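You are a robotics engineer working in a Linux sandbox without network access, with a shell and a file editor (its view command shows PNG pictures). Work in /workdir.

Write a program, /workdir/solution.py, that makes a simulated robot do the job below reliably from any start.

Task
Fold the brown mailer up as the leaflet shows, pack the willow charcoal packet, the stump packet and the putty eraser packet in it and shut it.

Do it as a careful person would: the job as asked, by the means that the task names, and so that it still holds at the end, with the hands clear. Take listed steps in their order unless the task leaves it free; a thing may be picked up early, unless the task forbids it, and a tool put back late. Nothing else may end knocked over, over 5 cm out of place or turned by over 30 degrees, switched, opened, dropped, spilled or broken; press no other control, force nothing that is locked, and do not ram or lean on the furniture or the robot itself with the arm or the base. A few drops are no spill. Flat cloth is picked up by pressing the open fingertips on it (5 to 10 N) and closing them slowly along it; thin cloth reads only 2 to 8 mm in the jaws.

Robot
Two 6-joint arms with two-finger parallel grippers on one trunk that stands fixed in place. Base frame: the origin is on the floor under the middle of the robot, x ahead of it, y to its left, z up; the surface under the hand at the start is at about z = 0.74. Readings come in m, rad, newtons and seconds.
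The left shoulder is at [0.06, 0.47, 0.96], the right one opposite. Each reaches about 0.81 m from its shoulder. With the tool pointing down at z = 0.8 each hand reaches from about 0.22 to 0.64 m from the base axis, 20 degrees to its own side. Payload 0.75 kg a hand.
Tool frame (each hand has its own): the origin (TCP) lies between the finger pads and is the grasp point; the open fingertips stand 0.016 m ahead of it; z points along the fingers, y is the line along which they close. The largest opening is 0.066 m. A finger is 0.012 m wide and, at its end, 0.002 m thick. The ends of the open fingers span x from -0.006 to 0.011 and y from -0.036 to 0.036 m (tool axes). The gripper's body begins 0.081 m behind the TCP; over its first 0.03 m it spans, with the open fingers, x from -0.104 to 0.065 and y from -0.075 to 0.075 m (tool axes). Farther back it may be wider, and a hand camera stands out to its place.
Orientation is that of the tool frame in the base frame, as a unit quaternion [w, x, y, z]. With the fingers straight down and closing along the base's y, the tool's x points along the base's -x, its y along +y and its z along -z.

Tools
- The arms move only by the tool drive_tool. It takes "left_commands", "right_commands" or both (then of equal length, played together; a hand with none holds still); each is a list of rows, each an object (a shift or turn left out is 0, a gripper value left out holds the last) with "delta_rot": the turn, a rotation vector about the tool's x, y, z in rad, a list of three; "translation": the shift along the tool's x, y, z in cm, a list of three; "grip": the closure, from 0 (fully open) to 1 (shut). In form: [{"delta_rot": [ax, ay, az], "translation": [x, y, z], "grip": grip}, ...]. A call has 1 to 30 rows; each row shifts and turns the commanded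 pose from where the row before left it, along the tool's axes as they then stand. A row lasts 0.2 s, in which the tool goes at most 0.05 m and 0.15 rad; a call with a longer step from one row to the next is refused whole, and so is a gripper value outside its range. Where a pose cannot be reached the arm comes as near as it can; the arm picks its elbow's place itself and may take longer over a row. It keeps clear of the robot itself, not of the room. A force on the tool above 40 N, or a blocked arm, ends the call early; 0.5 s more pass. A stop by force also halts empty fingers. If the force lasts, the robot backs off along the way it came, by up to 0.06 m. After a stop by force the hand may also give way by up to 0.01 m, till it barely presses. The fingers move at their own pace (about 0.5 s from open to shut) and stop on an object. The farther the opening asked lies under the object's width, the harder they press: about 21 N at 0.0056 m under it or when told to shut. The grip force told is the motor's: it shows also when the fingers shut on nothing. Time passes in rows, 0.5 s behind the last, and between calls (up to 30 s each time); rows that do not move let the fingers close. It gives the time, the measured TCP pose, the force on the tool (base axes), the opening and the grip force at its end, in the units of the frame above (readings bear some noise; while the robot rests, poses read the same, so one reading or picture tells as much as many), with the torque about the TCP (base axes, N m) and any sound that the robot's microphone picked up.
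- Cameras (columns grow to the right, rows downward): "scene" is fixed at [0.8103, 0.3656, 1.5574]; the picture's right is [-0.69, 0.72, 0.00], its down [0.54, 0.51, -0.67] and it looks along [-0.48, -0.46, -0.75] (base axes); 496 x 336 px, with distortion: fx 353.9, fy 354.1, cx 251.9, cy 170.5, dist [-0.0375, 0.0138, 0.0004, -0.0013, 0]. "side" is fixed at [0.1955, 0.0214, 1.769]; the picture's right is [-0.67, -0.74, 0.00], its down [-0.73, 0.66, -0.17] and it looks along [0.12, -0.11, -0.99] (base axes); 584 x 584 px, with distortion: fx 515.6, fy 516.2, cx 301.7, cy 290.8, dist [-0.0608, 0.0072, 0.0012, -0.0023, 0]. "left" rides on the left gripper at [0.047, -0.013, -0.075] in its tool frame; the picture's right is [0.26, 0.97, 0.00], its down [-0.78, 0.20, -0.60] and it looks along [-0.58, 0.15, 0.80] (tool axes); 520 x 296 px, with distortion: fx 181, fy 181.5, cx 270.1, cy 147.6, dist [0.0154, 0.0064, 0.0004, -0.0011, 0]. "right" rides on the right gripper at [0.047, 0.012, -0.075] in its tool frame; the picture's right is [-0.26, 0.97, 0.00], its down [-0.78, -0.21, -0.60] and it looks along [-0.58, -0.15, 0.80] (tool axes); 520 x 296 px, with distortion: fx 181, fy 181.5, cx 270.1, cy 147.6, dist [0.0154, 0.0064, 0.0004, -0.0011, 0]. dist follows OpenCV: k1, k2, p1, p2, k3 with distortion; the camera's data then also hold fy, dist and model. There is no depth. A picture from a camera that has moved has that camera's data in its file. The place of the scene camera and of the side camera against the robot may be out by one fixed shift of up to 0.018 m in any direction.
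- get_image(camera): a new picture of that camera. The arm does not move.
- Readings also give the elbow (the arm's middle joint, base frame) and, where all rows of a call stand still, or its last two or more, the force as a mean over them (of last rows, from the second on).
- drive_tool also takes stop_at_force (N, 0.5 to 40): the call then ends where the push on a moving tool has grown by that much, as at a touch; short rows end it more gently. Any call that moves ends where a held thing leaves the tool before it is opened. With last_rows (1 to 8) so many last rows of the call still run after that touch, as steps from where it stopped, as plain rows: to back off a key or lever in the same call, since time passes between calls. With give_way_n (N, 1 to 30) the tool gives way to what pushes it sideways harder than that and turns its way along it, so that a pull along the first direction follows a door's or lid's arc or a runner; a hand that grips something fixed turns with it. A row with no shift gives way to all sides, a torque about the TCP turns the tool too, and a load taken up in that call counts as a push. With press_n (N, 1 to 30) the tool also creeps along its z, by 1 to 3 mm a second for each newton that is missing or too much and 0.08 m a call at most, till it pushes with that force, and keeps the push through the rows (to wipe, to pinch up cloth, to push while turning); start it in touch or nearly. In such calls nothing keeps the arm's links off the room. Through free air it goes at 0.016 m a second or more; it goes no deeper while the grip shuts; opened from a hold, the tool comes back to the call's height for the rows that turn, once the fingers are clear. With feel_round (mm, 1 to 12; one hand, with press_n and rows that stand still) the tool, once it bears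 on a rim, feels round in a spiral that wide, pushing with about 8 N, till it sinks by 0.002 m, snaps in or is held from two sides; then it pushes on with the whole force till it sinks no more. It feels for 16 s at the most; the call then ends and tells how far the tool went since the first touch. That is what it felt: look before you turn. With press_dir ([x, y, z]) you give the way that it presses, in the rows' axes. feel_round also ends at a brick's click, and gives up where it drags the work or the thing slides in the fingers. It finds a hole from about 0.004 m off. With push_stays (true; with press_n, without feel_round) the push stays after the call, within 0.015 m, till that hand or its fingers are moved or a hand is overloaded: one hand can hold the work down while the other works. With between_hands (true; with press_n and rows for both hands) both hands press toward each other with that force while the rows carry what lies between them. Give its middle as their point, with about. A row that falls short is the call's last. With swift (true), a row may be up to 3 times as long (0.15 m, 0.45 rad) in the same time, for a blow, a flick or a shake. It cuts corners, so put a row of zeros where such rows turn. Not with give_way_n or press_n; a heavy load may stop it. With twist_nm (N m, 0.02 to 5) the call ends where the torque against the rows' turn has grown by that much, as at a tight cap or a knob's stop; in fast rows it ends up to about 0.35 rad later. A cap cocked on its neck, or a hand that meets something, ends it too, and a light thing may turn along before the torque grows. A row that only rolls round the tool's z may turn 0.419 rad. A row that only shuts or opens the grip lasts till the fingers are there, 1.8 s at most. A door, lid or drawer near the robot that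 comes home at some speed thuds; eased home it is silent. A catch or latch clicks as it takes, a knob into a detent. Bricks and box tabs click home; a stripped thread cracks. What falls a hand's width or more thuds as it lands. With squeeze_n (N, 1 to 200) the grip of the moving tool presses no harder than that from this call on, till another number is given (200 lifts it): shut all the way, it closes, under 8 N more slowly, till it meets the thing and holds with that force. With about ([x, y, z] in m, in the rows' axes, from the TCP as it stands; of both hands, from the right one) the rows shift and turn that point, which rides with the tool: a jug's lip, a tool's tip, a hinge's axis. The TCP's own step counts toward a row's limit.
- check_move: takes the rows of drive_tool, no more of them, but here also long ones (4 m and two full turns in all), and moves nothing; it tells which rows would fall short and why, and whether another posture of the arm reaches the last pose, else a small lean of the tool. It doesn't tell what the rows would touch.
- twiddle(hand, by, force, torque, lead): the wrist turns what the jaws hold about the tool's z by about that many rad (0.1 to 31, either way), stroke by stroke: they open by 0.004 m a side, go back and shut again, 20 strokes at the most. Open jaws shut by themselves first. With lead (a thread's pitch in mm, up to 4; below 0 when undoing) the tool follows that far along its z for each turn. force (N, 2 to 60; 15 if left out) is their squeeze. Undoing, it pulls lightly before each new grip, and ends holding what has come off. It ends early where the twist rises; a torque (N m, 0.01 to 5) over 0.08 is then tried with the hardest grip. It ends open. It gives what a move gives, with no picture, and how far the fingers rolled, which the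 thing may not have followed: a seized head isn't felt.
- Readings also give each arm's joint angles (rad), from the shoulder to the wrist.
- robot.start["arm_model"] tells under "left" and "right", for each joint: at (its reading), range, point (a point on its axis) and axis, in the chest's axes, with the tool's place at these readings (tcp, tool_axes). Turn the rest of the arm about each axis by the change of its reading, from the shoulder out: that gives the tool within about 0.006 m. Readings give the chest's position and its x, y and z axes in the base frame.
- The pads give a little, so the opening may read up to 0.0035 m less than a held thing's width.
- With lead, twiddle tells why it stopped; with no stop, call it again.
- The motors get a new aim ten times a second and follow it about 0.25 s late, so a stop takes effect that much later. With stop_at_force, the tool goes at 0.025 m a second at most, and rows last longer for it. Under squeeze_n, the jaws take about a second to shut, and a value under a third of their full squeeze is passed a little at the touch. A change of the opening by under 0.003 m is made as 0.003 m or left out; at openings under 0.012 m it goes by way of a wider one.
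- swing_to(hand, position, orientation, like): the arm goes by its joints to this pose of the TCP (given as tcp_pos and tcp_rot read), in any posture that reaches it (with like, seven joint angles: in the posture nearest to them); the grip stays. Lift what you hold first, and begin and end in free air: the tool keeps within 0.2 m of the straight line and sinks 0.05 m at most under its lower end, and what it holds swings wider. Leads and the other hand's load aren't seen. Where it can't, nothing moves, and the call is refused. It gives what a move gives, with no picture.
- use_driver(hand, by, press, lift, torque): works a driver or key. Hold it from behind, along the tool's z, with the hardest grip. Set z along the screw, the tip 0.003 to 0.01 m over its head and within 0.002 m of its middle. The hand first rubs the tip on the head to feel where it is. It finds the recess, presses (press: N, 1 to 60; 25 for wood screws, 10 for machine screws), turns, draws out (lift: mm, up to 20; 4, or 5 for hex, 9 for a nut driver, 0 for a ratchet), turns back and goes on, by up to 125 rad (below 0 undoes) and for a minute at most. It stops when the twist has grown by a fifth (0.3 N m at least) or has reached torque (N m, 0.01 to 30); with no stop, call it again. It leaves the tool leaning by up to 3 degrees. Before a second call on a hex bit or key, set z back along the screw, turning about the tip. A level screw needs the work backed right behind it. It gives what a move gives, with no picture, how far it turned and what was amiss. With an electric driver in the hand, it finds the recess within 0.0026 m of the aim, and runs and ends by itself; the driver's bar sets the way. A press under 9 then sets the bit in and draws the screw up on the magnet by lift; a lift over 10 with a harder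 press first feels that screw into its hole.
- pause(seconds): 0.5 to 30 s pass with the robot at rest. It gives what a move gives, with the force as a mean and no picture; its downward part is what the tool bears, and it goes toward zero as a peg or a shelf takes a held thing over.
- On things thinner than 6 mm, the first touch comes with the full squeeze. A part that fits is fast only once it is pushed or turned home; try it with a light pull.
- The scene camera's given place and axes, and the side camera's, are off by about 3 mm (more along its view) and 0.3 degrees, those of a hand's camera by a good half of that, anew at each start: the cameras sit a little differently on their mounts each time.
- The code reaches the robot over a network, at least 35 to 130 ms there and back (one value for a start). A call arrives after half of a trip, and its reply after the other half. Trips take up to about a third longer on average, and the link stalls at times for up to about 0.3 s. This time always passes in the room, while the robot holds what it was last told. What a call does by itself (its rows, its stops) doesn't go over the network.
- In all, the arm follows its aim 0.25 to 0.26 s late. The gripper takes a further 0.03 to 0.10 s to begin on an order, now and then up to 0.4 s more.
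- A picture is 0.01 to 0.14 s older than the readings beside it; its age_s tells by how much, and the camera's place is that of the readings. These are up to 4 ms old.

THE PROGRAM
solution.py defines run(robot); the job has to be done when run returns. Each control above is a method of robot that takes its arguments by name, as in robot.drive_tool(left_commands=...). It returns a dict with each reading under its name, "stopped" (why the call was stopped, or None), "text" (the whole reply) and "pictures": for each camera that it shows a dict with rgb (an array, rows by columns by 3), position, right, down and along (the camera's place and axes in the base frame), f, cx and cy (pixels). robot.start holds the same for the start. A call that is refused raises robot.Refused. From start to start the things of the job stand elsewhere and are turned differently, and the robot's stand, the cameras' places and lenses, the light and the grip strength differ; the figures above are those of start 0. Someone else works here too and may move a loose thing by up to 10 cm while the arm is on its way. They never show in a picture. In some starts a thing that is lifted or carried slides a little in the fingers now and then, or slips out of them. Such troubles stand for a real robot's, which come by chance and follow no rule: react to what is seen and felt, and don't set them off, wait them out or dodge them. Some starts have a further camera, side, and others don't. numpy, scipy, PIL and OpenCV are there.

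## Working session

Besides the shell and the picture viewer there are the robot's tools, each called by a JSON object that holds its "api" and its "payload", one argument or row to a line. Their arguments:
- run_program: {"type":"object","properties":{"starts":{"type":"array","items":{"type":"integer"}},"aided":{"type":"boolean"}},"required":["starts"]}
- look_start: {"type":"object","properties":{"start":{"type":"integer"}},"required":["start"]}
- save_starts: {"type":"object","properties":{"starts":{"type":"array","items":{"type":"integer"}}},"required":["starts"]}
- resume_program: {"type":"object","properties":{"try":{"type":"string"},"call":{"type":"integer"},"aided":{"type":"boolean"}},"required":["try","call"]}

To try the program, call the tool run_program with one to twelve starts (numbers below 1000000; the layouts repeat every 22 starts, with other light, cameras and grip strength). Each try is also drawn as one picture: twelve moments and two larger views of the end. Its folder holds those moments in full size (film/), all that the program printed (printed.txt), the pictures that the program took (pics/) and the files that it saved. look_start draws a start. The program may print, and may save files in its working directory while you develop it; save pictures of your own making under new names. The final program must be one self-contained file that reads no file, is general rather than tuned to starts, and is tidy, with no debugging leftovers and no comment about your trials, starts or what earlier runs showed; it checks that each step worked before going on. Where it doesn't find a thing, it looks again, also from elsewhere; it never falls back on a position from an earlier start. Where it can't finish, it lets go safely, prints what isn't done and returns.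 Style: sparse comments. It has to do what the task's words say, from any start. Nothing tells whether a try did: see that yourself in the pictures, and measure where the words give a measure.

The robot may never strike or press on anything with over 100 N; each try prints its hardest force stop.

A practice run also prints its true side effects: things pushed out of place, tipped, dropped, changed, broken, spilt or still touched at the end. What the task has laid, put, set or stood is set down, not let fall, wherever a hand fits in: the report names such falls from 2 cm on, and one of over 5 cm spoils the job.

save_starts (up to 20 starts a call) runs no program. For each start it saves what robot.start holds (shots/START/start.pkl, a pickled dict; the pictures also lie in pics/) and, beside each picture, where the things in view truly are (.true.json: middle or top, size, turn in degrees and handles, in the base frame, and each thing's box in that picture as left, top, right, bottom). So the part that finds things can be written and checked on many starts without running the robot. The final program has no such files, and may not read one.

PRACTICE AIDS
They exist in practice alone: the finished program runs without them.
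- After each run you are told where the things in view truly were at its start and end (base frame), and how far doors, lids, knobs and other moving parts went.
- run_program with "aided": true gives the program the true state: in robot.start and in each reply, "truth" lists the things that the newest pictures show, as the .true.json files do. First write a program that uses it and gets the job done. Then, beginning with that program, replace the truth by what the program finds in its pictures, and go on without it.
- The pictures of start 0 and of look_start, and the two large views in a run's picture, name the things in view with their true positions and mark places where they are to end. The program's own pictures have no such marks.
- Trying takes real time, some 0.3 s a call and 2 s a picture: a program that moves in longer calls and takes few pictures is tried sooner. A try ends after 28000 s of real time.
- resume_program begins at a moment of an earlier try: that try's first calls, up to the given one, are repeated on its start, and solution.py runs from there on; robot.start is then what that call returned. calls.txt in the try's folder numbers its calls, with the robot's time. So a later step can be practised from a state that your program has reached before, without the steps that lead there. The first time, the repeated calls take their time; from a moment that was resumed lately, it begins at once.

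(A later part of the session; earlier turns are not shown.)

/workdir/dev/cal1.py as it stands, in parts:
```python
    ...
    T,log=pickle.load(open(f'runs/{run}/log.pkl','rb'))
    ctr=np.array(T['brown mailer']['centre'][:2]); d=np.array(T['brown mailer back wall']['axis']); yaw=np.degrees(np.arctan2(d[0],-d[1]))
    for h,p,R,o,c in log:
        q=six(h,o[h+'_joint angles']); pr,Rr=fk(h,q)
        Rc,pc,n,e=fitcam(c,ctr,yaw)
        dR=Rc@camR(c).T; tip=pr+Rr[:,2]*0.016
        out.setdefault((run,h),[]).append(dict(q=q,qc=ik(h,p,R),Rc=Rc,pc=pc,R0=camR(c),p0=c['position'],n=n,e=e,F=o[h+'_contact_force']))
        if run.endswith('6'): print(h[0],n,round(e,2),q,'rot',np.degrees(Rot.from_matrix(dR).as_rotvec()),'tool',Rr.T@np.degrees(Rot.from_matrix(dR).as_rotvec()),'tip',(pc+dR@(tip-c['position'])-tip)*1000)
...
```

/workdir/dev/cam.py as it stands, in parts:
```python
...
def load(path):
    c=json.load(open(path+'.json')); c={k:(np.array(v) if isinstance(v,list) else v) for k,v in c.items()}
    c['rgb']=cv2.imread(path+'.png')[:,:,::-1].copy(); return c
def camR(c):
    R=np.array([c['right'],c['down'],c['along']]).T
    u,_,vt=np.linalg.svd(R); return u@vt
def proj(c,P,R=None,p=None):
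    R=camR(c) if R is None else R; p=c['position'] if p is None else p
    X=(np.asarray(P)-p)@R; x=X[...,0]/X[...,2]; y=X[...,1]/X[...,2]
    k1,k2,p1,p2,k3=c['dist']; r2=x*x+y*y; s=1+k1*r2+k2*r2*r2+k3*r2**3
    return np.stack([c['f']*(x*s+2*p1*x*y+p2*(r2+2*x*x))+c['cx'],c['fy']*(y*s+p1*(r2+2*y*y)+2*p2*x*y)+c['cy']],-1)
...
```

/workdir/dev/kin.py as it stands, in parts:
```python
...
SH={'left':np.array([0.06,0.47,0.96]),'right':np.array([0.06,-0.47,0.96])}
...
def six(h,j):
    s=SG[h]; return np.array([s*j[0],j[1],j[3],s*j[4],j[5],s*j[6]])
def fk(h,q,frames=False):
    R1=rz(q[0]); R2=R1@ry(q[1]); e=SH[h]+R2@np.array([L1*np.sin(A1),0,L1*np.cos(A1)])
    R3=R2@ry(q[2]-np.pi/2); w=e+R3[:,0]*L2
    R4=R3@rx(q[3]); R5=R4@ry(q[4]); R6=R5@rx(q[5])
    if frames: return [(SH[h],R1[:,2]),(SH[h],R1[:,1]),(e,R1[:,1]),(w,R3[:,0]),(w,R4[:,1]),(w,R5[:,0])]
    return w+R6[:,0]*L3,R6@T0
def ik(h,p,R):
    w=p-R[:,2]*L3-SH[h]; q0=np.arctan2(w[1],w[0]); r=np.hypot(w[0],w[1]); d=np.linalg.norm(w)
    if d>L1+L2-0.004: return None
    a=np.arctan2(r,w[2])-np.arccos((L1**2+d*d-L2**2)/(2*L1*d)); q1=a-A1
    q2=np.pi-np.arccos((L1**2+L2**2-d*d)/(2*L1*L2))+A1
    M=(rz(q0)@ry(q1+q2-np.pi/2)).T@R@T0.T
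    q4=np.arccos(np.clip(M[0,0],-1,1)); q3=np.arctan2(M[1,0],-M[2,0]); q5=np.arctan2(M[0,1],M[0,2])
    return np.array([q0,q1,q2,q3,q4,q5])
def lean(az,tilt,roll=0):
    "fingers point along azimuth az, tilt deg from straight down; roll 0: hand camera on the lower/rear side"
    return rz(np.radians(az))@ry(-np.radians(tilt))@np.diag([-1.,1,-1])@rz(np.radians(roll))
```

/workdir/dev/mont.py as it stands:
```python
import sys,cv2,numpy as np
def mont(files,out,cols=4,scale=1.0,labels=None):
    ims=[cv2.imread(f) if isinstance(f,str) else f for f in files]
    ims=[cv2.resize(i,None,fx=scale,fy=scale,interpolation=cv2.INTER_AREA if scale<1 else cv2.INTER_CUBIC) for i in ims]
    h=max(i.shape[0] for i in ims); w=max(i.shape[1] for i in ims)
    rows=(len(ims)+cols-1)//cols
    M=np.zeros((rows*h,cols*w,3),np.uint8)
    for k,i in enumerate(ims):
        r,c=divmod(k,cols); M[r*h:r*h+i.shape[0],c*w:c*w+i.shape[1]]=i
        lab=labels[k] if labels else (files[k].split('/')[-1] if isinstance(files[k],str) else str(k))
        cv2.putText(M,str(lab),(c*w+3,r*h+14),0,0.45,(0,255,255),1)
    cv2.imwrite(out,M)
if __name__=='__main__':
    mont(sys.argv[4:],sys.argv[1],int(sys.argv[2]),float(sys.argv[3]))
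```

```bash
cd /workdir
cat > dev/lib.py <<'E'
import numpy as np,pickle
from kin import *
from scipy.spatial.transform import Slerp
TIP=0.016
def rv(R): return Rot.from_matrix(R).as_rotvec()
def Rv(v): return Rot.from_rotvec(v).as_matrix()
class Arm:
    def __init__(s,h,o,off=np.zeros(6),b=np.zeros(3)):
        s.h=h; s.off=np.radians(off); s.b=np.array(b)/1000; s.read(o); s.cmd=fk(h,s.q); s.grip=0
    def read(s,o):
        s.q=six(s.h,o[s.h+'_joint angles']); s.F=np.array(o[s.h+'_contact_force']); s.w=o[s.h+'_gripper_width']
        s.pr=np.array(o[s.h+'_tcp_pos'])
    def true(s,q):
        p,R=fk(s.h,q+s.off); return p+s.b+R[:,2]*TIP,R
    def now(s):
        p,R=s.true(s.q); return p+s.pr-fk(s.h,s.q)[0],R
    def aim(s): return s.true(ik(s.h,*s.cmd))
    def toread(s,p,R):
        q=ik(s.h,p-s.b-R[:,2]*TIP,R)
        if q is None: raise ValueError(f'{s.h} cannot reach {p}')
        return fk(s.h,q-s.off)
class Bot:
    def __init__(s,robot,cal):
        s.r=robot; s.A={h:Arm(h,robot.start,*cal[h]) for h in SH}; s.n=0; s.log=open('log.txt','w')
    def P(s,*a): print(*a,file=s.log,flush=True)
    def upd(s,o):
        s.n+=1
        for a in s.A.values(): a.read(o)
        t=[l for l in o['text'].split('\n') if not l.startswith(('left','right','chest','t:'))]
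        if t or o['stopped']: s.P('  call',s.n,o['stopped'],t)
    def rows(s,h,poses,grip):
        a=s.A[h]; p0,R0=a.cmd; rows=[]
        for p,R in poses:
            p,R=a.toread(p,R); rows.append({'translation':(R0.T@(p-p0)*100).tolist(),'delta_rot':rv(R0.T@R).tolist()}); p0,R0=p,R
        if grip is not None: rows[0]['grip']=grip
        return rows,(p0,R0)
    def dense(s,h,way,step):
        p0,R0=s.A[h].aim(); out=[]
        for p,R in way:
            p=np.array(p,float); R=R0 if R is None else R; v=rv(R0.T@R)
            n=int(max(1,np.ceil(np.linalg.norm(p-p0)/step-1e-3),np.ceil(np.linalg.norm(v)/0.12)))
            out+=[(p0+(p-p0)*k/n,R0@Rv(v*k/n)) for k in range(1,n+1)]; p0,R0=p,R
        return out
    def go(s,h,way,grip=None,step=0.03,**kw):
        if isinstance(way,tuple): way=[way]
        P=s.dense(h,way,step)
        for i in range(0,len(P),30):
            rows,c=s.rows(h,P[i:i+30],grip); o=s.r.drive_tool(**{h+'_commands':rows},**kw); s.A[h].cmd=c; s.upd(o)
            if o['stopped']: s.A[h].cmd=fk(h,s.A[h].q); break
        return o
    def err(s,h): a=s.A[h]; return (a.now()[0]-a.aim()[0])*1000
    def pic(s,c):
        o=s.r.get_image(camera=c); s.n+=1; s.T={t['name'].replace('brown mailer ',''):t for t in o.get('truth',[])}; return o['pictures'][c]
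    def angles(s,c='side'):
        s.pic(c); m=s.T.get('brown mailer',{})
        s.P('  pic',s.n,m.get('centre'),m.get('yaw'),m.get('tilt'),{k:t['now'] for k,t in s.T.items() if abs(t.get('now',0))>0.5})
CAL6={'left':([0.04,0.42,-0.7,0.18,-3.28,-2.7],[-15.09,1.08,-0.98]),'right':([1.44,0.3,-0.1,-4.99,1.08,-0.71],[2.44,4.93,0.41])}
CAL3={'left':([0.05,-0.01,0.19,1.28,3.12,0.12],[9.11,-3.2,-0.99]),'right':([0.42,0.11,0.13,-0.85,1.24,3.24],[6.71,-0.31,1.72])}
np.set_printoptions(precision=1,suppress=True,linewidth=200)
E
cat > solution.py <<'E'
import sys; sys.path.insert(0,'/workdir/dev')
from lib import *
def run(robot):
    B=Bot(robot,CAL6); L,Rr=B.A['left'],B.A['right']; shots=[]
    B.go('right',([0.40,-0.3,1.0],lean(0,0)))
    # finger silhouettes
    B.go('left',([0.42,0.02,0.90],lean(-90,45,0)),grip=0)
    B.go('right',([0.42,-0.075,0.95],lean(90,10,0)))
    for roll,g in ((0,0),(0,1),(90,0),(90,1),(-90,0)):
        B.go('left',([0.42,0.02,0.88],lean(-90,45,roll)),grip=g); c=B.pic('right'); shots.append((c,L.now(),Rr.now(),L.w,fk('right',Rr.q)))
    pickle.dump(shots,open('shots.pkl','wb'))
    B.go('right',([0.40,-0.3,1.0],lean(0,0)))
    R=lean(-60,20,0); p=np.array([0.33,0.06,0.80])
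    B.go('left',(p,R),grip=1)
    def rep(t): B.P(t,'err',B.err('left'),'tipz',round(L.now()[0][2]*1000,1),'F',L.F)
    rep('arrive')
    for d in ([0,0,0],[0,0,0],[0,0,-20],[0,0,0],[0,0,2],[0,0,2],[0,0,2],[0,0,2],[0,0,10],[0,0,0],[20,0,0],[-2,0,0],[-2,0,0],[-2,0,0],[0,20,0],[0,-2,0],[0,-2,0],[0,-2,0],[0,0,-30]):
        p=p+np.array(d)/1000; B.go('left',(p,R),step=0.01); rep(d)
    for z in (750,747,745,743,741,739,737,735,732,729,729,729,735,740,745,750,760):
        p[2]=z/1000; B.go('left',(p,R),step=0.01); rep(z)
    p[2]=0.75; B.go('left',(p,R),step=0.01)
    o=robot.drive_tool(left_commands=[{}]*8,press_n=6,push_stays=True); B.upd(o); rep('press')
    o=robot.pause(seconds=2); B.upd(o); rep('pause')
    B.go('right',([0.40,-0.25,1.0],lean(0,0))); rep('other')
    p[2]=0.80; B.go('left',(p,R),step=0.01); rep('up')
    p[2]=0.72; B.go('left',(p,R),step=0.01,stop_at_force=4); rep('touch')
    p[2]=0.80; B.go('left',(p,R),step=0.01); rep('up')
E
```

```text
(no output)
```

{"api": "run_program", "payload": {
  "starts": [6]
}}

```text
start 6: the program ran to its end; ended at 64 s after 58 calls; force stops 0; side effects: none; picture: runs/005_start6/film.png
truly, at the start (base frame, m): brown mailer middle [0.311, 0.045, 0.741], turned -90.0 degrees; willow charcoal packet middle [0.506, -0.397, 0.766], turned -151.0 degrees; brown mailer inside top [0.315, 0.045, 0.743], turned -90.0 degrees; stump packet middle [0.464, -0.323, 0.766], turned -151.0 degrees; putty eraser packet middle [0.422, -0.249, 0.766], turned -151.0 degrees; brown mailer front wall middle [0.229, 0.045, 0.741], turned to 0.0 degrees (shut 90.0, open 0.0); brown mailer right front ear middle [0.23, -0.063, 0.741], turned to -0.0 degrees (shut 90.0, open 0.0); brown mailer right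 outer wall middle [0.311, -0.075, 0.741], turned to -0.0 degrees (shut 90.0, open 0.0); brown mailer right wall top middle [0.311, -0.11, 0.741], turned to -0.0 degrees (shut 90.0, open 0.0); brown mailer back wall middle [0.395, 0.044, 0.741], turned to -0.0 degrees (shut 90.0, open 0.0); brown mailer right back ear middle [0.393, -0.063, 0.741], turned to 0.0 degrees (shut 90.0, open 0.0); brown mailer right inner wall middle [0.311, -0.144, 0.741], turned to -0.0 degrees (shut 90.0, open 0.0); brown mailer left front ear middle [0.23, 0.152, 0.741], turned to -0.0 degrees (shut 90.0, open 0.0); brown mailer left outer wall middle [0.311, 0.165, 0.741], turned to -0.0 degrees (shut 90.0, open 0.0); brown mailer left back ear middle [0.393, 0.152, 0.741], turned to 0.0 degrees (shut 90.0, open 0.0); brown mailer lid middle [0.476, 0.044, 0.741], turned to -0.0 degrees (shut 90.0, open 0.0)
truly, at the end (base frame, m): brown mailer middle [0.311, 0.045, 0.741], turned -90.0 degrees; willow charcoal packet middle [0.506, -0.397, 0.766], turned -151.0 degrees; brown mailer inside top [0.315, 0.045, 0.743], turned -90.0 degrees; stump packet middle [0.464, -0.323, 0.766], turned -151.0 degrees; putty eraser packet middle [0.422, -0.249, 0.766], turned -151.0 degrees; brown mailer back wall middle [0.395, 0.044, 0.741], turned to -0.0 degrees (shut 90.0, open 0.0); brown mailer left back ear middle [0.393, 0.152, 0.741], turned to 0.0 degrees (shut 90.0, open 0.0); brown mailer left outer wall middle [0.311, 0.165, 0.741], turned to -0.0 degrees (shut 90.0, open 0.0); brown mailer front wall middle [0.229, 0.045, 0.741], turned to 0.0 degrees (shut 90.0, open 0.0); brown mailer left wall top middle [0.312, 0.199, 0.741], turned to -0.0 degrees (shut 90.0, open 0.0); brown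 mailer left front ear middle [0.23, 0.152, 0.741], turned to -0.0 degrees (shut 90.0, open 0.0); brown mailer lid middle [0.476, 0.044, 0.741], turned to -0.0 degrees (shut 90.0, open 0.0); brown mailer left lid wing middle [0.476, 0.144, 0.741], turned to 0.0 degrees (shut 90.0, open 0.0); brown mailer right back ear middle [0.393, -0.063, 0.741], turned to 0.0 degrees (shut 90.0, open 0.0); brown mailer left inner wall middle [0.312, 0.233, 0.741], turned to -0.0 degrees (shut 90.0, open 0.0); brown mailer right outer wall middle [0.311, -0.075, 0.741], turned to -0.0 degrees (shut 90.0, open 0.0)
truly, parts that move: brown mailer front wall turns from 90 (shut) to 0 (open) degrees: 0 at the start, 0 to 0 on the way, 0 at the end; brown mailer right front ear turns from 90 (shut) to 0 (open) degrees: -0 at the start, -0 to -0 on the way, -0 at the end; brown mailer right outer wall turns from 90 (shut) to 0 (open) degrees: -0 at the start, -0 to -0 on the way, -0 at the end; brown mailer right wall top turns from 90 (shut) to 0 (open) degrees: -0 at the start, -0 to -0 on the way, -0 at the end; brown mailer back wall turns from 90 (shut) to 0 (open) degrees: -0 at the start, -0 to -0 on the way, -0 at the end; brown mailer right back ear turns from 90 (shut) to 0 (open) degrees: 0 at the start, 0 to 0 on the way, 0 at the end; brown mailer right inner wall turns from 90 (shut) to 0 (open) degrees: -0 at the start, -0 to -0 on the way, -0 at the end; brown mailer left front ear turns from 90 (shut) to 0 (open) degrees: -0 at the start, -0 to -0 on the way, -0 at the end
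```

```bash
cd /workdir; D=$(ls -d runs/* | tail -1); cat $D/log.txt; python3 dev/mont.py v/a.png 2 1.6 $D/pics/0[0-9][1-9]_right.png $D/pics/0[1-9]0_right.png
```

```text
arrive err [ 92.1 -43.4  85.5] tipz 885.5 F [-11.4   9.1   1.3]
[0, 0, 0] err [ 92.1 -43.5  85.6] tipz 885.6 F [-11.1   7.8   1.3]
[0, 0, 0] err [ 92.2 -43.6  85.7] tipz 885.7 F [-10.6   7.8   0.8]
[0, 0, -20] err [ 94.4 -57.3  92.6] tipz 872.6 F [-10.4   9.8   2.1]
[0, 0, 0] err [ 94.9 -57.6  92.8] tipz 872.8 F [-9.1  9.4  1.9]
[0, 0, 2] err [ 95.  -57.8  91. ] tipz 873.0 F [-4.2  3.5  0.8]
[0, 0, 2] err [ 95.  -57.7  88.9] tipz 872.9 F [ 2.6 -2.7 -0.5]
[0, 0, 2] err [ 94.7 -57.2  85.8] tipz 871.8 F [ 8.8 -6.9 -1.7]
[0, 0, 2] err [ 94.1 -54.1  80.8] tipz 868.8 F [10.9 -9.8 -3.3]
[0, 0, 10] err [ 92.5 -47.7  75.6] tipz 873.6 F [ 13.1 -10.2  -6.3]
[0, 0, 0] err [ 92.1 -47.4  75.3] tipz 873.3 F [ 12.5 -11.1  -5.3]
[20, 0, 0] err [ 59.5 -57.8  79.6] tipz 877.6 F [ 2.7 -1.5 -7.1]
[-2, 0, 0] err [ 61.9 -57.7  80.6] tipz 878.6 F [ 5.9 -5.2 -5.5]
[-2, 0, 0] err [ 64.8 -57.3  80.8] tipz 878.8 F [ 6.  -5.4 -4.2]
[-2, 0, 0] err [ 68.5 -56.   81.6] tipz 879.6 F [ 6.1 -5.9 -5. ]
[0, 20, 0] err [ 86.5 -78.9 104.6] tipz 902.6 F [-11.6   9.7   0. ]
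[0, -2, 0] err [ 86.6 -76.8 104.8] tipz 902.8 F [-1.5  2.7  3.2]
[0, -2, 0] err [ 86.6 -74.6 104.5] tipz 902.5 F [ 5.7 -2.9  3.2]
[0, -2, 0] err [ 85.5 -71.7 102. ] tipz 900.0 F [ 6.  -4.7  2.4]
[0, 0, -30] err [ 87.6 -90.  109.9] tipz 877.9 F [-10.8   9.9   3.1]
750 err [  91.  -102.3  115.9] tipz 865.9 F [-10.9  10.5   2.4]
747 err [  93.5 -105.3  116.8] tipz 863.8 F [-12.4  11.2   2.2]
745 err [  93.7 -106.4  117.5] tipz 862.5 F [-12.   11.5   1.9]
743 err [  94.5 -107.5  118.6] tipz 861.6 F [-12.1  11.1   1.8]
741 err [  95.2 -109.1  119. ] tipz 860.0 F [-11.7  10.2   2. ]
739 err [  95.4 -111.4  119.6] tipz 858.6 F [-12.   11.4   1.8]
737 err [  95.9 -112.4  120.5] tipz 857.5 F [-12.   10.7   2.6]
735 err [  96.3 -113.4  121.2] tipz 856.2 F [-12.4  12.7   3.1]
732 err [  96.8 -116.1  122. ] tipz 854.0 F [-12.3  12.1   2.9]
729 err [  96.3 -118.   122.2] tipz 851.2 F [-11.3  11.5   2.6]
729 err [  96.4 -118.1  122.3] tipz 851.3 F [-11.2  11.3   2.3]
729 err [  96.5 -118.2  122.3] tipz 851.3 F [-11.6  10.9   2.7]
735 err [  94.7 -116.6  113. ] tipz 848.0 F [ 10.4 -10.3  -1.5]
740 err [  94.2 -112.1  103.8] tipz 843.8 F [ 16.  -14.4  -6.4]
745 err [  92.8 -108.8  102.3] tipz 847.3 F [ 15.4 -13.6  -6.7]
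750 err [  93.3 -105.5  101.1] tipz 851.1 F [ 14.7 -13.6  -6.4]
760 err [ 90.7 -99.3  98.7] tipz 858.7 F [ 13.5 -14.   -5.7]
press err [  91.  -121.8   99.3] tipz 849.3 F [-11.7  12.    3. ]
pause err [  90.3 -131.8   88.2] tipz 838.2 F [-11.7  12.1   4.4]
other err [  90.4 -132.    88.3] tipz 838.3 F [-10.7  11.4   3.2]
up err [  78.7 -101.5   58.3] tipz 858.3 F [ 13.  -13.8  -4.8]
  call 57 stopped in row 2 (left hand): the force on the tool changed by as much as was asked; the commanded pose now lies on the row's line, as far along as the tool got ["stopped in row 2 (left hand): the force on the tool changed by as much as was asked; the commanded pose now lies on the row's line, as far along as the tool got"]
touch err [-0.3  0.3 -0.5] tipz 861.5 F [ 5.6 -4.9  0.7]
up err [-0.4  3.  -6.7] tipz 793.3 F [ 8.  -9.2 -7.1][ WARN:0@0.027] global loadsave.cpp:275 findDecoder imread_('runs/005_start6/pics/0[1-9]0_right.png'): can't open/read file: check file path/integrity
Traceback (most recent call last):
  File "/workdir/dev/mont.py", line 14, in <module>
    mont(sys.argv[4:],sys.argv[1],int(sys.argv[2]),float(sys.argv[3]))
    ~~~~^^^^^^^^^^^^^^^^^^^^^^^^^^^^^^^^^^^^^^^^^^^^^^^^^^^^^^^^^^^^^^
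  File "/workdir/dev/mont.py", line 4, in mont
    ims=[cv2.resize(i,None,fx=scale,fy=scale,interpolation=cv2.INTER_AREA if scale<1 else cv2.INTER_CUBIC) for i in ims]
         ~~~~~~~~~~^^^^^^^^^^^^^^^^^^^^^^^^^^^^^^^^^^^^^^^^^^^^^^^^^^^^^^^^^^^^^^^^^^^^^^^^^^^^^^^^^^^^^^^
cv2.error: OpenCV(4.12.0) /io/opencv/modules/imgproc/src/resize.cpp:4208: error: (-215:Assertion failed) !ssize.empty() in function 'resize'
```

View /workdir/v/a.png

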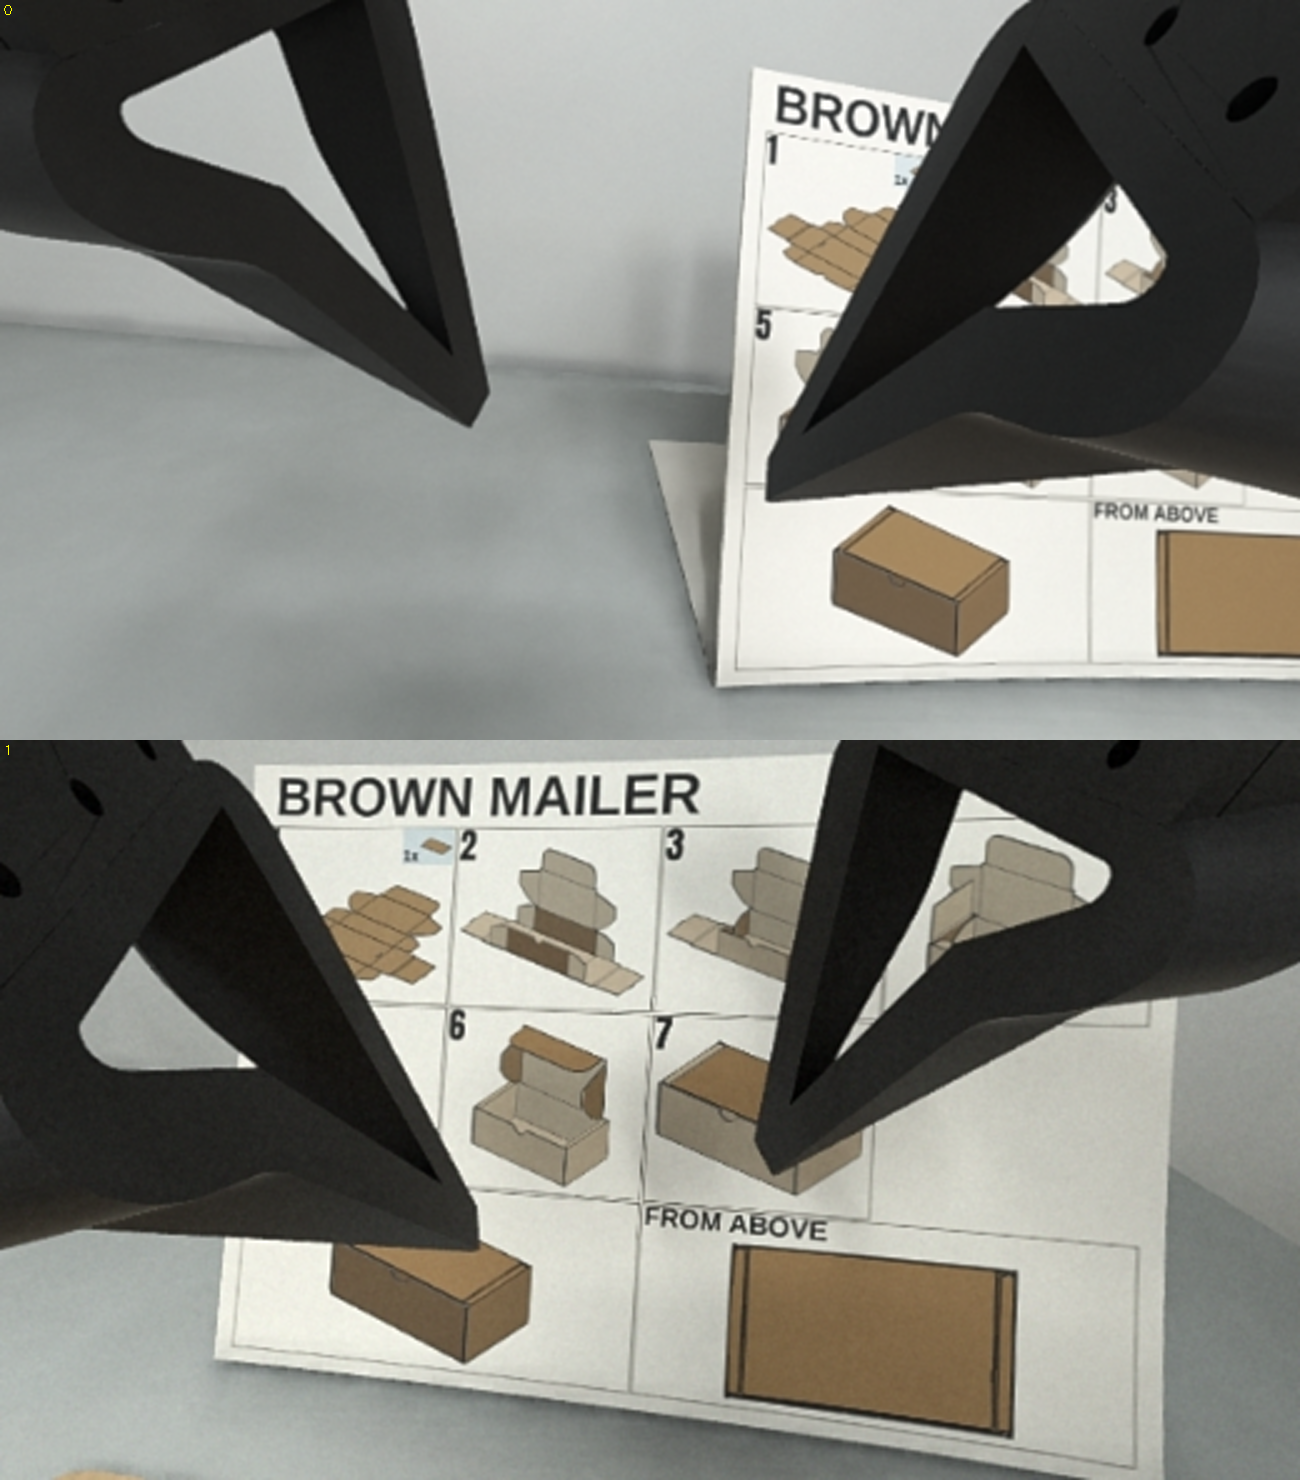

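```bash
cd /workdir; python3 - <<'E'
s=open('dev/lib.py').read()
s=s.replace("""            rows,c=s.rows(h,P[i:i+30],grip); o=s.r.drive_tool(**{h+'_commands':rows},**kw); s.A[h].cmd=c; s.upd(o)
            if o['stopped']: s.A[h].cmd=fk(h,s.A[h].q); break
""","""            rows,c=s.rows(h,P[i:i+30],grip)
            k=s.r.check_move(**{h+'_commands':rows}); s.n+=1
            if k['text']!=s.oktext: s.P('  check',s.n,k['text'][:400]); s.oktext=s.oktext or k['text']
            o=s.r.drive_tool(**{h+'_commands':rows},**kw); s.A[h].cmd=c; s.upd(o)
            p,R=fk(h,s.A[h].q)
            if o['stopped'] or np.linalg.norm(p-c[0])>0.02 or np.linalg.norm(rv(R.T@c[1]))>0.1:
                s.P('  RESYNC',h,s.n,(p-c[0])*1000,np.degrees(rv(R.T@c[1]))); s.A[h].cmd=p,R; break
""").replace("s.n=0;","s.n=0; s.oktext=None;")
open('dev/lib.py','w').write(s)
s=open('solution.py').read()
s=s.replace("B.go('right',([0.42,-0.075,0.95],lean(90,10,0)))","B.go('right',([0.42,-0.13,0.93],lean(90,20,0)))").replace("[0.42,0.02,0.88],lean(-90,45,roll)","[0.42,0.0,0.85],lean(-90,45,roll)")
open('solution.py','w').write(s)
E
```

```text
(no output)
```

{"api": "run_program", "payload": {
  "starts": [6],
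  "aided": true
}}

```text
start 6: the program ran to its end; ended at 74 s after 109 calls; force stops 0; side effects: none; picture: runs/006_start6/film.png
truly, at the start (base frame, m): brown mailer middle [0.311, 0.045, 0.741], turned -90.0 degrees; willow charcoal packet middle [0.506, -0.397, 0.766], turned -151.0 degrees; brown mailer inside top [0.315, 0.045, 0.743], turned -90.0 degrees; stump packet middle [0.464, -0.323, 0.766], turned -151.0 degrees; putty eraser packet middle [0.422, -0.249, 0.766], turned -151.0 degrees; brown mailer front wall middle [0.229, 0.045, 0.741], turned to 0.0 degrees (shut 90.0, open 0.0); brown mailer right front ear middle [0.23, -0.063, 0.741], turned to -0.0 degrees (shut 90.0, open 0.0); brown mailer right outer wall middle [0.311, -0.075, 0.741], turned to -0.0 degrees (shut 90.0, open 0.0); brown mailer right wall top middle [0.311, -0.11, 0.741], turned to -0.0 degrees (shut 90.0, open 0.0); brown mailer back wall middle [0.395, 0.044, 0.741], turned to -0.0 degrees (shut 90.0, open 0.0); brown mailer right back ear middle [0.393, -0.063, 0.741], turned to 0.0 degrees (shut 90.0, open 0.0); brown mailer right inner wall middle [0.311, -0.144, 0.741], turned to -0.0 degrees (shut 90.0, open 0.0); brown mailer left front ear middle [0.23, 0.152, 0.741], turned to -0.0 degrees (shut 90.0, open 0.0); brown mailer left outer wall middle [0.311, 0.165, 0.741], turned to -0.0 degrees (shut 90.0, open 0.0); brown mailer left back ear middle [0.393, 0.152, 0.741], turned to 0.0 degrees (shut 90.0, open 0.0); brown mailer lid middle [0.476, 0.044, 0.741], turned to -0.0 degrees (shut 90.0, open 0.0)
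truly, at the end (base frame, m): brown mailer middle [0.313, 0.042, 0.742], turned -90.0 degrees; willow charcoal packet middle [0.506, -0.397, 0.766], turned -151.0 degrees; brown mailer inside top [0.317, 0.042, 0.743], turned -90.0 degrees; stump packet middle [0.464, -0.323, 0.766], turned -151.0 degrees; putty eraser packet middle [0.422, -0.249, 0.766], turned -151.0 degrees; brown mailer back wall middle [0.396, 0.042, 0.742], turned to -0.0 degrees (shut 90.0, open 0.0); brown mailer left outer wall middle [0.313, 0.162, 0.742], turned to 0.0 degrees (shut 90.0, open 0.0); brown mailer left back ear middle [0.394, 0.149, 0.742], turned to 0.0 degrees (shut 90.0, open 0.0); brown mailer front wall middle [0.23, 0.042, 0.742], turned to 0.0 degrees (shut 90.0, open 0.0); brown mailer left wall top middle [0.313, 0.197, 0.742], turned to -0.0 degrees (shut 90.0, open 0.0); brown mailer left front ear middle [0.231, 0.149, 0.742], turned to 0.0 degrees (shut 90.0, open 0.0); brown mailer lid middle [0.477, 0.042, 0.741], turned to -0.0 degrees (shut 90.0, open 0.0); brown mailer right back ear middle [0.394, -0.066, 0.742], turned to 0.0 degrees (shut 90.0, open 0.0); brown mailer left lid wing middle [0.477, 0.142, 0.742], turned to 0.0 degrees (shut 90.0, open 0.0); brown mailer right outer wall middle [0.313, -0.078, 0.742], turned to 0.0 degrees (shut 90.0, open 0.0); brown mailer left inner wall middle [0.313, 0.231, 0.742], turned to -0.0 degrees (shut 90.0, open 0.0)
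truly, parts that move: brown mailer front wall turns from 90 (shut) to 0 (open) degrees: 0 at the start, 0 to 0 on the way, 0 at the end; brown mailer right front ear turns from 90 (shut) to 0 (open) degrees: -0 at the start, -0 to -0 on the way, -0 at the end; brown mailer right outer wall turns from 90 (shut) to 0 (open) degrees: -0 at the start, -0 to -0 on the way, 0 at the end; brown mailer right wall top turns from 90 (shut) to 0 (open) degrees: -0 at the start, -0 to -0 on the way, -0 at the end; brown mailer back wall turns from 90 (shut) to 0 (open) degrees: -0 at the start, -0 to -0 on the way, -0 at the end; brown mailer right back ear turns from 90 (shut) to 0 (open) degrees: 0 at the start, 0 to 0 on the way, 0 at the end; brown mailer right inner wall turns from 90 (shut) to 0 (open) degrees: -0 at the start, -0 to -0 on the way, -0 at the end; brown mailer left front ear turns from 90 (shut) to 0 (open) degrees: -0 at the start, -0 to -0 on the way, 0 at the end
```

```bash
cd /workdir; D=$(ls -d runs/* | tail -1); cat $D/log.txt | cut -c1-330; rm v/a.png; python3 dev/mont.py v/a.png 2 1.5 $(ls $D/pics/*_right.png | tail -5)
```

```text
  check 1 every row is in reach
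  check 13 left hand would fall short: row 14 (row 14: joint 6 at its end (1 is at the shoulder); short by 0.002 m and 0.07 rad; another posture of the arm reaches the last pose)
arrive err [-5.6 -5.4 -1.4] tipz 798.6 F [  8.8 -12.6  -5.7]
[0, 0, 0] err [-5.6 -4.9 -1.4] tipz 798.6 F [  8.2 -12.3  -5.9]
[0, 0, 0] err [-5.6 -4.9 -1.3] tipz 798.7 F [  7.8 -12.   -6.1]
[0, 0, -20] err [-3.  -7.8 13.5] tipz 793.5 F [ 1.  -1.4  3.8]
[0, 0, 0] err [-3.3 -7.7 12.4] tipz 792.4 F [1.6 0.2 5. ]
[0, 0, 2] err [-3.4 -7.6 10.2] tipz 792.2 F [ 0.  -1.   2.2]
[0, 0, 2] err [-3.8 -7.2  7.8] tipz 791.8 F [-1.3  2.   0.7]
[0, 0, 2] err [-4.4 -6.2  5.5] tipz 791.5 F [-0.1  1.9 -1.4]
[0, 0, 2] err [-5.  -5.6  3.4] tipz 791.4 F [ 0.9 -0.2 -3.7]
[0, 0, 10] err [-7.3 -2.9 -4.8] tipz 793.2 F [ 1.4 -1.8 -9.1]
[0, 0, 0] err [-7.3 -2.9 -4.5] tipz 793.5 F [ 2.  -2.1 -8.4]
[20, 0, 0] err [-4.9 -4.6  7.2] tipz 805.2 F [-7.6  9.5  1.9]
[-2, 0, 0] err [-2.9 -4.7  7.3] tipz 805.3 F [-1.1  3.1  1.3]
[-2, 0, 0] err [-2.6 -5.6  7.2] tipz 805.2 F [ 1.8 -1.9  0.5]
[-2, 0, 0] err [-2.9 -6.8  7.1] tipz 805.1 F [ 3.4 -3.4  1.6]
[0, 20, 0] err [-6.3 -5.  -1. ] tipz 797.0 F [  8.8 -11.5  -6.1]
[0, -2, 0] err [-6.7 -2.7 -1.1] tipz 796.9 F [ 4.5 -5.7 -4.3]
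[0, -2, 0] err [-6.6 -0.9 -0.9] tipz 797.1 F [-1.1  1.6 -6.5]
[0, -2, 0] err [-5.9 -1.6  1.3] tipz 799.3 F [-2.7  5.5 -4.6]
[0, 0, -30] err [-4.  -6.8 12.5] tipz 780.5 F [ 1.7 -1.7  4.1]
750 err [-4.4 -5.7 11.8] tipz 761.8 F [ 1.2 -1.4  4.9]
747 err [-5.5 -5.2 10.6] tipz 757.6 F [-1.7  1.9  4. ]
745 err [-5.  -5.7 11.5] tipz 756.5 F [ 0.5 -0.7  6.6]
743 err [-5.6 -5.5 10.6] tipz 753.6 F [-1.2  2.3  5.1]
741 err [-5.9 -5.1 10.2] tipz 751.2 F [-2.2  2.5  5. ]
739 err [-6.2 -5.  10.6] tipz 749.6 F [-1.8  3.3  5.4]
737 err [-5.8 -5.5 10.6] tipz 747.6 F [-0.2  0.8  4.7]
735 err [-5.9 -5.5 10.4] tipz 745.4 F [-0.6  2.4  5. ]
732 err [-5.6 -5.8 13.1] tipz 745.1 F [-4.4  6.2 11.2]
729 err [-4.9 -7.1 16.5] tipz 745.5 F [-5.7  8.3 15.6]
729 err [-4.8 -7.2 16.5] tipz 745.5 F [-5.9  7.9 15.1]
729 err [-4.7 -7.3 16.5] tipz 745.5 F [-6.5  8.5 15.3]
735 err [-4.8 -7.3 10.5] tipz 745.5 F [-1.7  3.4  5.2]
740 err [-5.6 -6.3  5.4] tipz 745.4 F [ 2.4 -3.3 -3.5]
745 err [-7.3 -4.4  0.3] tipz 745.3 F [ 3.8 -4.9 -7.1]
750 err [-8.7 -2.9 -3. ] tipz 747.0 F [ 5.  -4.4 -8.6]
760 err [-8.7 -3.  -3.2] tipz 756.8 F [ 4.6 -5.6 -9.3]
press err [ -3.1 -10.3  -4.7] tipz 745.3 F [-7.6  9.  11.5]
pause err [ -2.8 -10.8  -4.7] tipz 745.3 F [-6.2  9.6 11. ]
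other err [ -2.6 -10.9  -4.8] tipz 745.2 F [-4.5  6.9  8.8]
  RESYNC left 105 [ -5.8  -7.1 -23.3] [-1.6 -2.8  3.2]
up err [-0.3 -0.   0.2] tipz 775.9 F [ 0.6 -0.1 -9.6]
  call 107 stopped in row 2 (left hand): the force on the tool changed by as much as was asked; the commanded pose now lies on the row's line, as far along as the tool got ["stopped in row 2 (left hand): the force on the tool changed by as much as was asked; the commanded pose now lies on the row's line, as far along as the tool
  RESYNC left 107 [ -0.6 -10.4  58.7] [-0.7 -0.9  2.8]
touch err [ 0.1 -0.7  0.3] tipz 779.1 F [-0.1  0.7  0. ]
up err [-1.9 -1.2 -5.9] tipz 794.1 F [  7.1 -10.9  -7.1]
```

View /workdir/v/a.png

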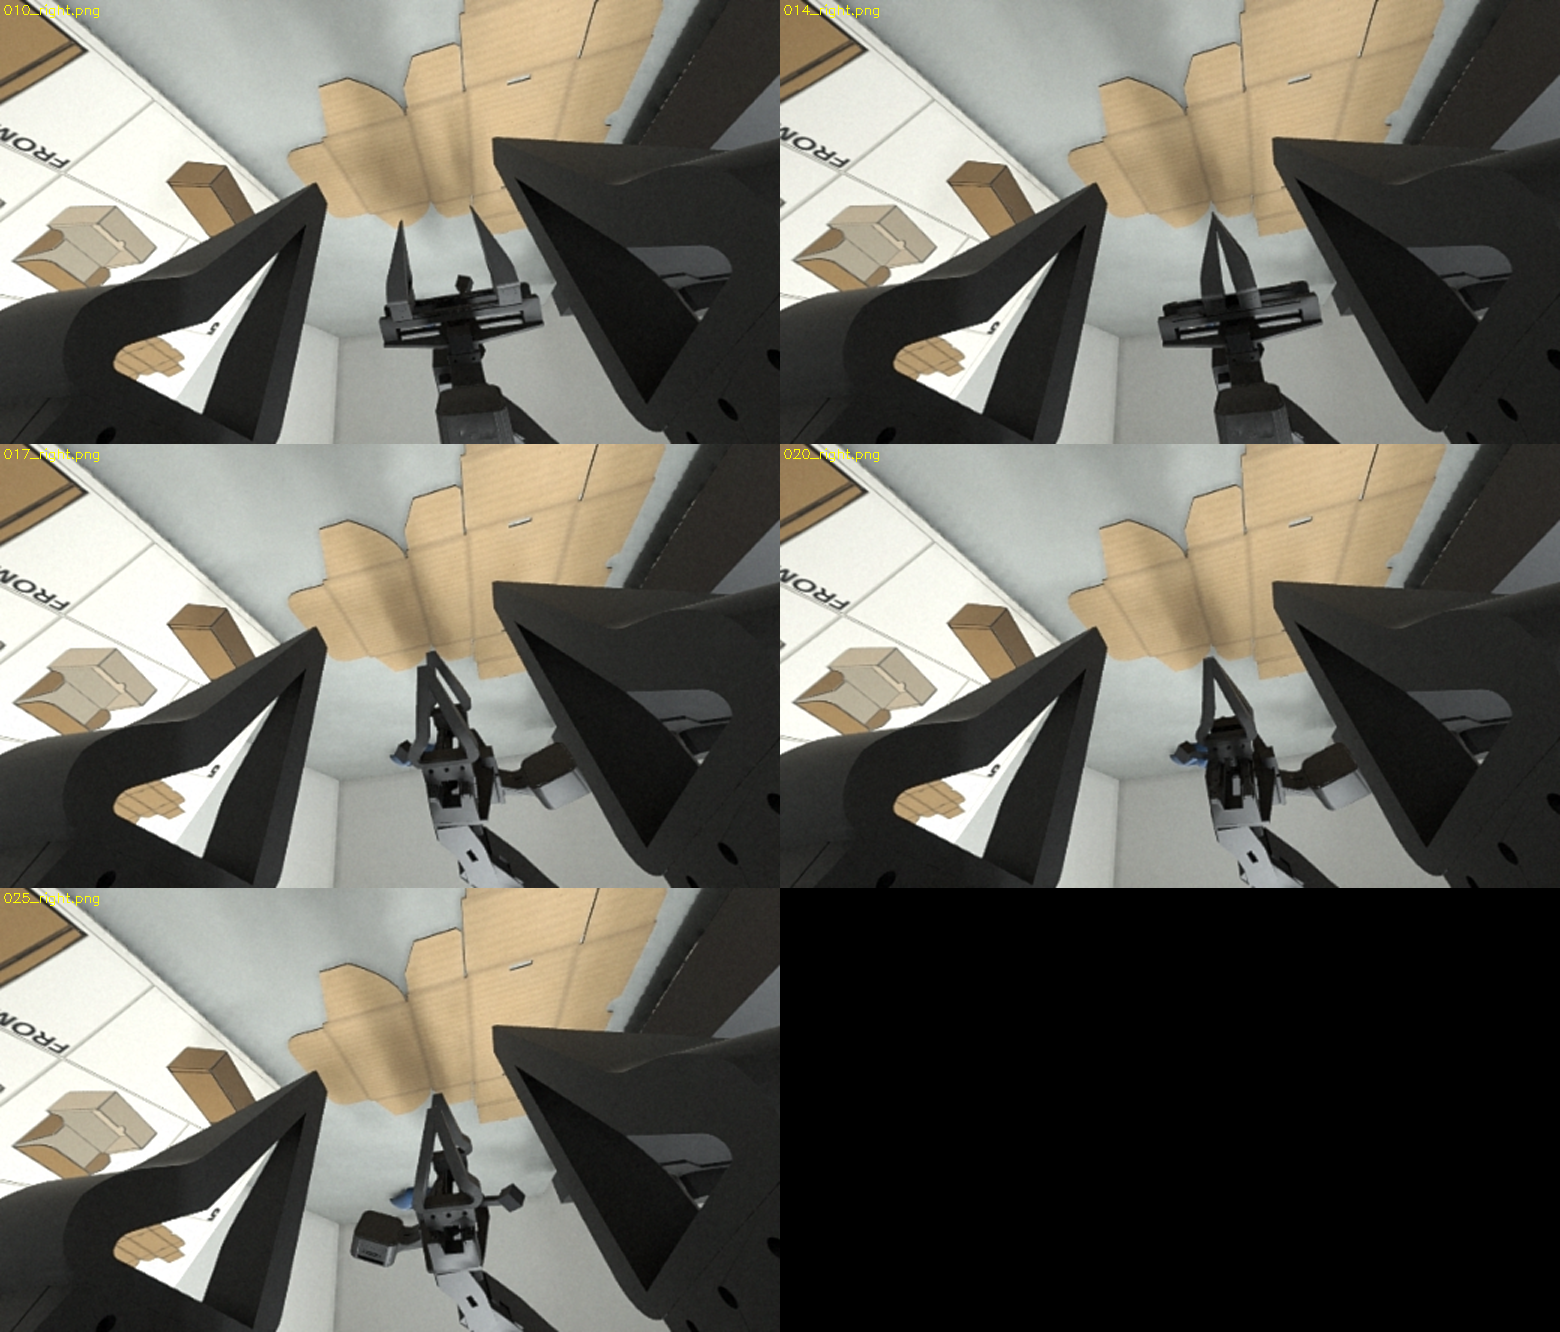

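```bash
cd /workdir; cat > dev/servo1.py <<'E'
import sys,pickle; sys.path.insert(0,'dev')
from kin import *
np.set_printoptions(precision=4,suppress=True,linewidth=180)
D=[]
for run in ('004_start6','004_start3'):
    T,log=pickle.load(open(f'runs/{run}/log.pkl','rb'))
    for h,p,R,o,c in log:
        q=six(h,o[h+'_joint angles']); qc=ik(h,p,R); F=fk(h,q,True); pt,Rt=fk(h,q)
        J=np.array([np.r_[np.cross(a,pt-c),a] for c,a in F]); tau=J@np.r_[o[h+'_contact_force'],o[h+'_ft_torque']]
        e=F[2][0]; w=F[3][0]; up=np.array([0,0,1.])
        mom=lambda v:np.array([np.cross(v,up)@a for c,a in F])
        D.append((run,h,qc-q,tau,mom(e-SH[h]),mom(w-e),mom(Rt[:,2]),mom(Rt[:,0])))
for j in range(6):
  for sel in (None,):
    cols={0:[3],1:[3,4,5,6,7],2:[3,5,6,7],3:[3,6,7],4:[3,6,7],5:[3,7]}[j]
    A=np.array([[d[k][j] for k in cols]+[1] for d in D]); y=np.array([d[2][j] for d in D])
    x=np.linalg.lstsq(A,y,rcond=None)[0]; print(j,x,'kp',-1/x[0],'res',np.std(y-A@x))
    for k in range(4): t=A[22*k:22*k+22,0]; print('    |tau|',np.percentile(abs(t),[10,50,90]),'res mean',np.mean((y-A@x)[22*k:22*k+22]))
E
python3 dev/servo1.py; python3 - <<'E'
import sys,pickle,glob; sys.path.insert(0,'dev')
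from cam import *; from kin import *; from mont import mont
S=pickle.load(open(sorted(glob.glob('runs/*'))[-1]+'/shots.pkl','rb')); ims=[]
for k,ax in ((0,1),(1,1),(3,0),(4,0)):
    c,(pl,Rl),(pr,Rr),w,(p0,R0)=S[k]
    Rc=Rr@R0.T@camR(c); pc=pr-Rr[:,2]*0.016+Rr@R0.T@(c['position']-p0)
    A,Z=np.meshgrid(np.arange(-0.12,0.12,0.0004),np.arange(-0.2,0.02,0.0004))
    off=Rl[:,1]*np.sign(Rl[:,1]@(pc-pl))*w/2 if ax==0 else 0
    P=pl+off+A[...,None]*Rl[:,ax]+Z[...,None]*Rl[:,2]; m=proj(c,P,Rc,pc).astype(np.float32)
    im=cv2.remap(c['rgb'],m[...,0],m[...,1],cv2.INTER_CUBIC)[:,:,::-1]; im=(255*(im/255.)**0.6).astype(np.uint8).copy()
    for a in range(-120,120,20):
        for z in range(-200,20,20): cv2.circle(im,(int((a+120)/.4),int((z+200)/.4)),3 if a==0 or z==0 else 1,(0,0,255),-1)
    ims.append(im)
mont(ims,'v/a.png',2)
E
```

```text
0 [-0.0014  0.0001] kp 705.1121599386787 res 0.0022773296453160985
    |tau| [0.1055 0.3615 0.8546] res mean 0.00029160194194134426
    |tau| [0.0684 0.3733 1.2187] res mean -0.00017460197425533695
    |tau| [0.0537 0.4088 0.9061] res mean 0.0004272654237721446
    |tau| [0.1995 0.604  1.1331] res mean -0.0005442653914581523
1 [ 0.001   0.0376 -0.1119  0.0276 -0.0099 -0.0369] kp -1007.9381465597451 res 0.0101906048881409
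    |tau| [0.0798 0.483  1.884 ] res mean -0.0010933078321467783
    |tau| [0.1696 0.7122 2.358 ] res mean 2.483675866551597e-05
    |tau| [0.2534 0.7326 1.4835] res mean 0.0015659949264775744
    |tau| [0.2794 1.2616 3.098 ] res mean -0.0004975238529963182
2 [-0.0014  0.045   0.0014  0.0019  0.005 ] kp 695.5165910134524 res 0.003774802184798644
    |tau| [2.3898 3.6455 5.0597] res mean -0.0002519387823117543
    |tau| [1.3053 3.7111 4.799 ] res mean -0.0017948717718493663
    |tau| [2.0345 3.2541 4.1762] res mean 0.0009977108048400216
    |tau| [2.5125 3.8116 5.6507] res mean 0.0010490997493210622
3 [-0.0024  0.015   0.0001 -0.0004] kp 420.23021670179224 res 0.0033581157097586534
    |tau| [0.0146 0.0961 0.2165] res mean 0.0002756691389232903
    |tau| [0.0558 0.1777 0.2669] res mean -0.0007313829740712972
    |tau| [0.0332 0.0985 0.2377] res mean -0.0003738213034864941
    |tau| [0.0439 0.1183 0.2393] res mean 0.0008295351386344948
4 [ 0.0007  0.0062 -0.0022 -0.0006] kp -1372.5954229126794 res 0.004004297725072662
    |tau| [1.8454 2.1563 3.6552] res mean -0.00016540323819984025
    |tau| [0.7806 2.4235 3.2711] res mean 0.0014086622616544008
    |tau| [1.1263 2.0078 3.0506] res mean -0.00100596452212382
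    |tau| [1.7427 3.1265 4.7095] res mean -0.0002372945013307342
5 [-0.0059  0.0004  0.0007] kp 169.8495042356047 res 0.004728398170617178
    |tau| [0.0133 0.0411 0.1067] res mean -0.0013221433205399676
    |tau| [0.0252 0.0586 0.0903] res mean 0.0014022940626299144
    |tau| [0.0076 0.0382 0.0934] res mean -1.5250101720206036e-05
    |tau| [0.0245 0.0686 0.1032] res mean -6.490064036974125e-05
```

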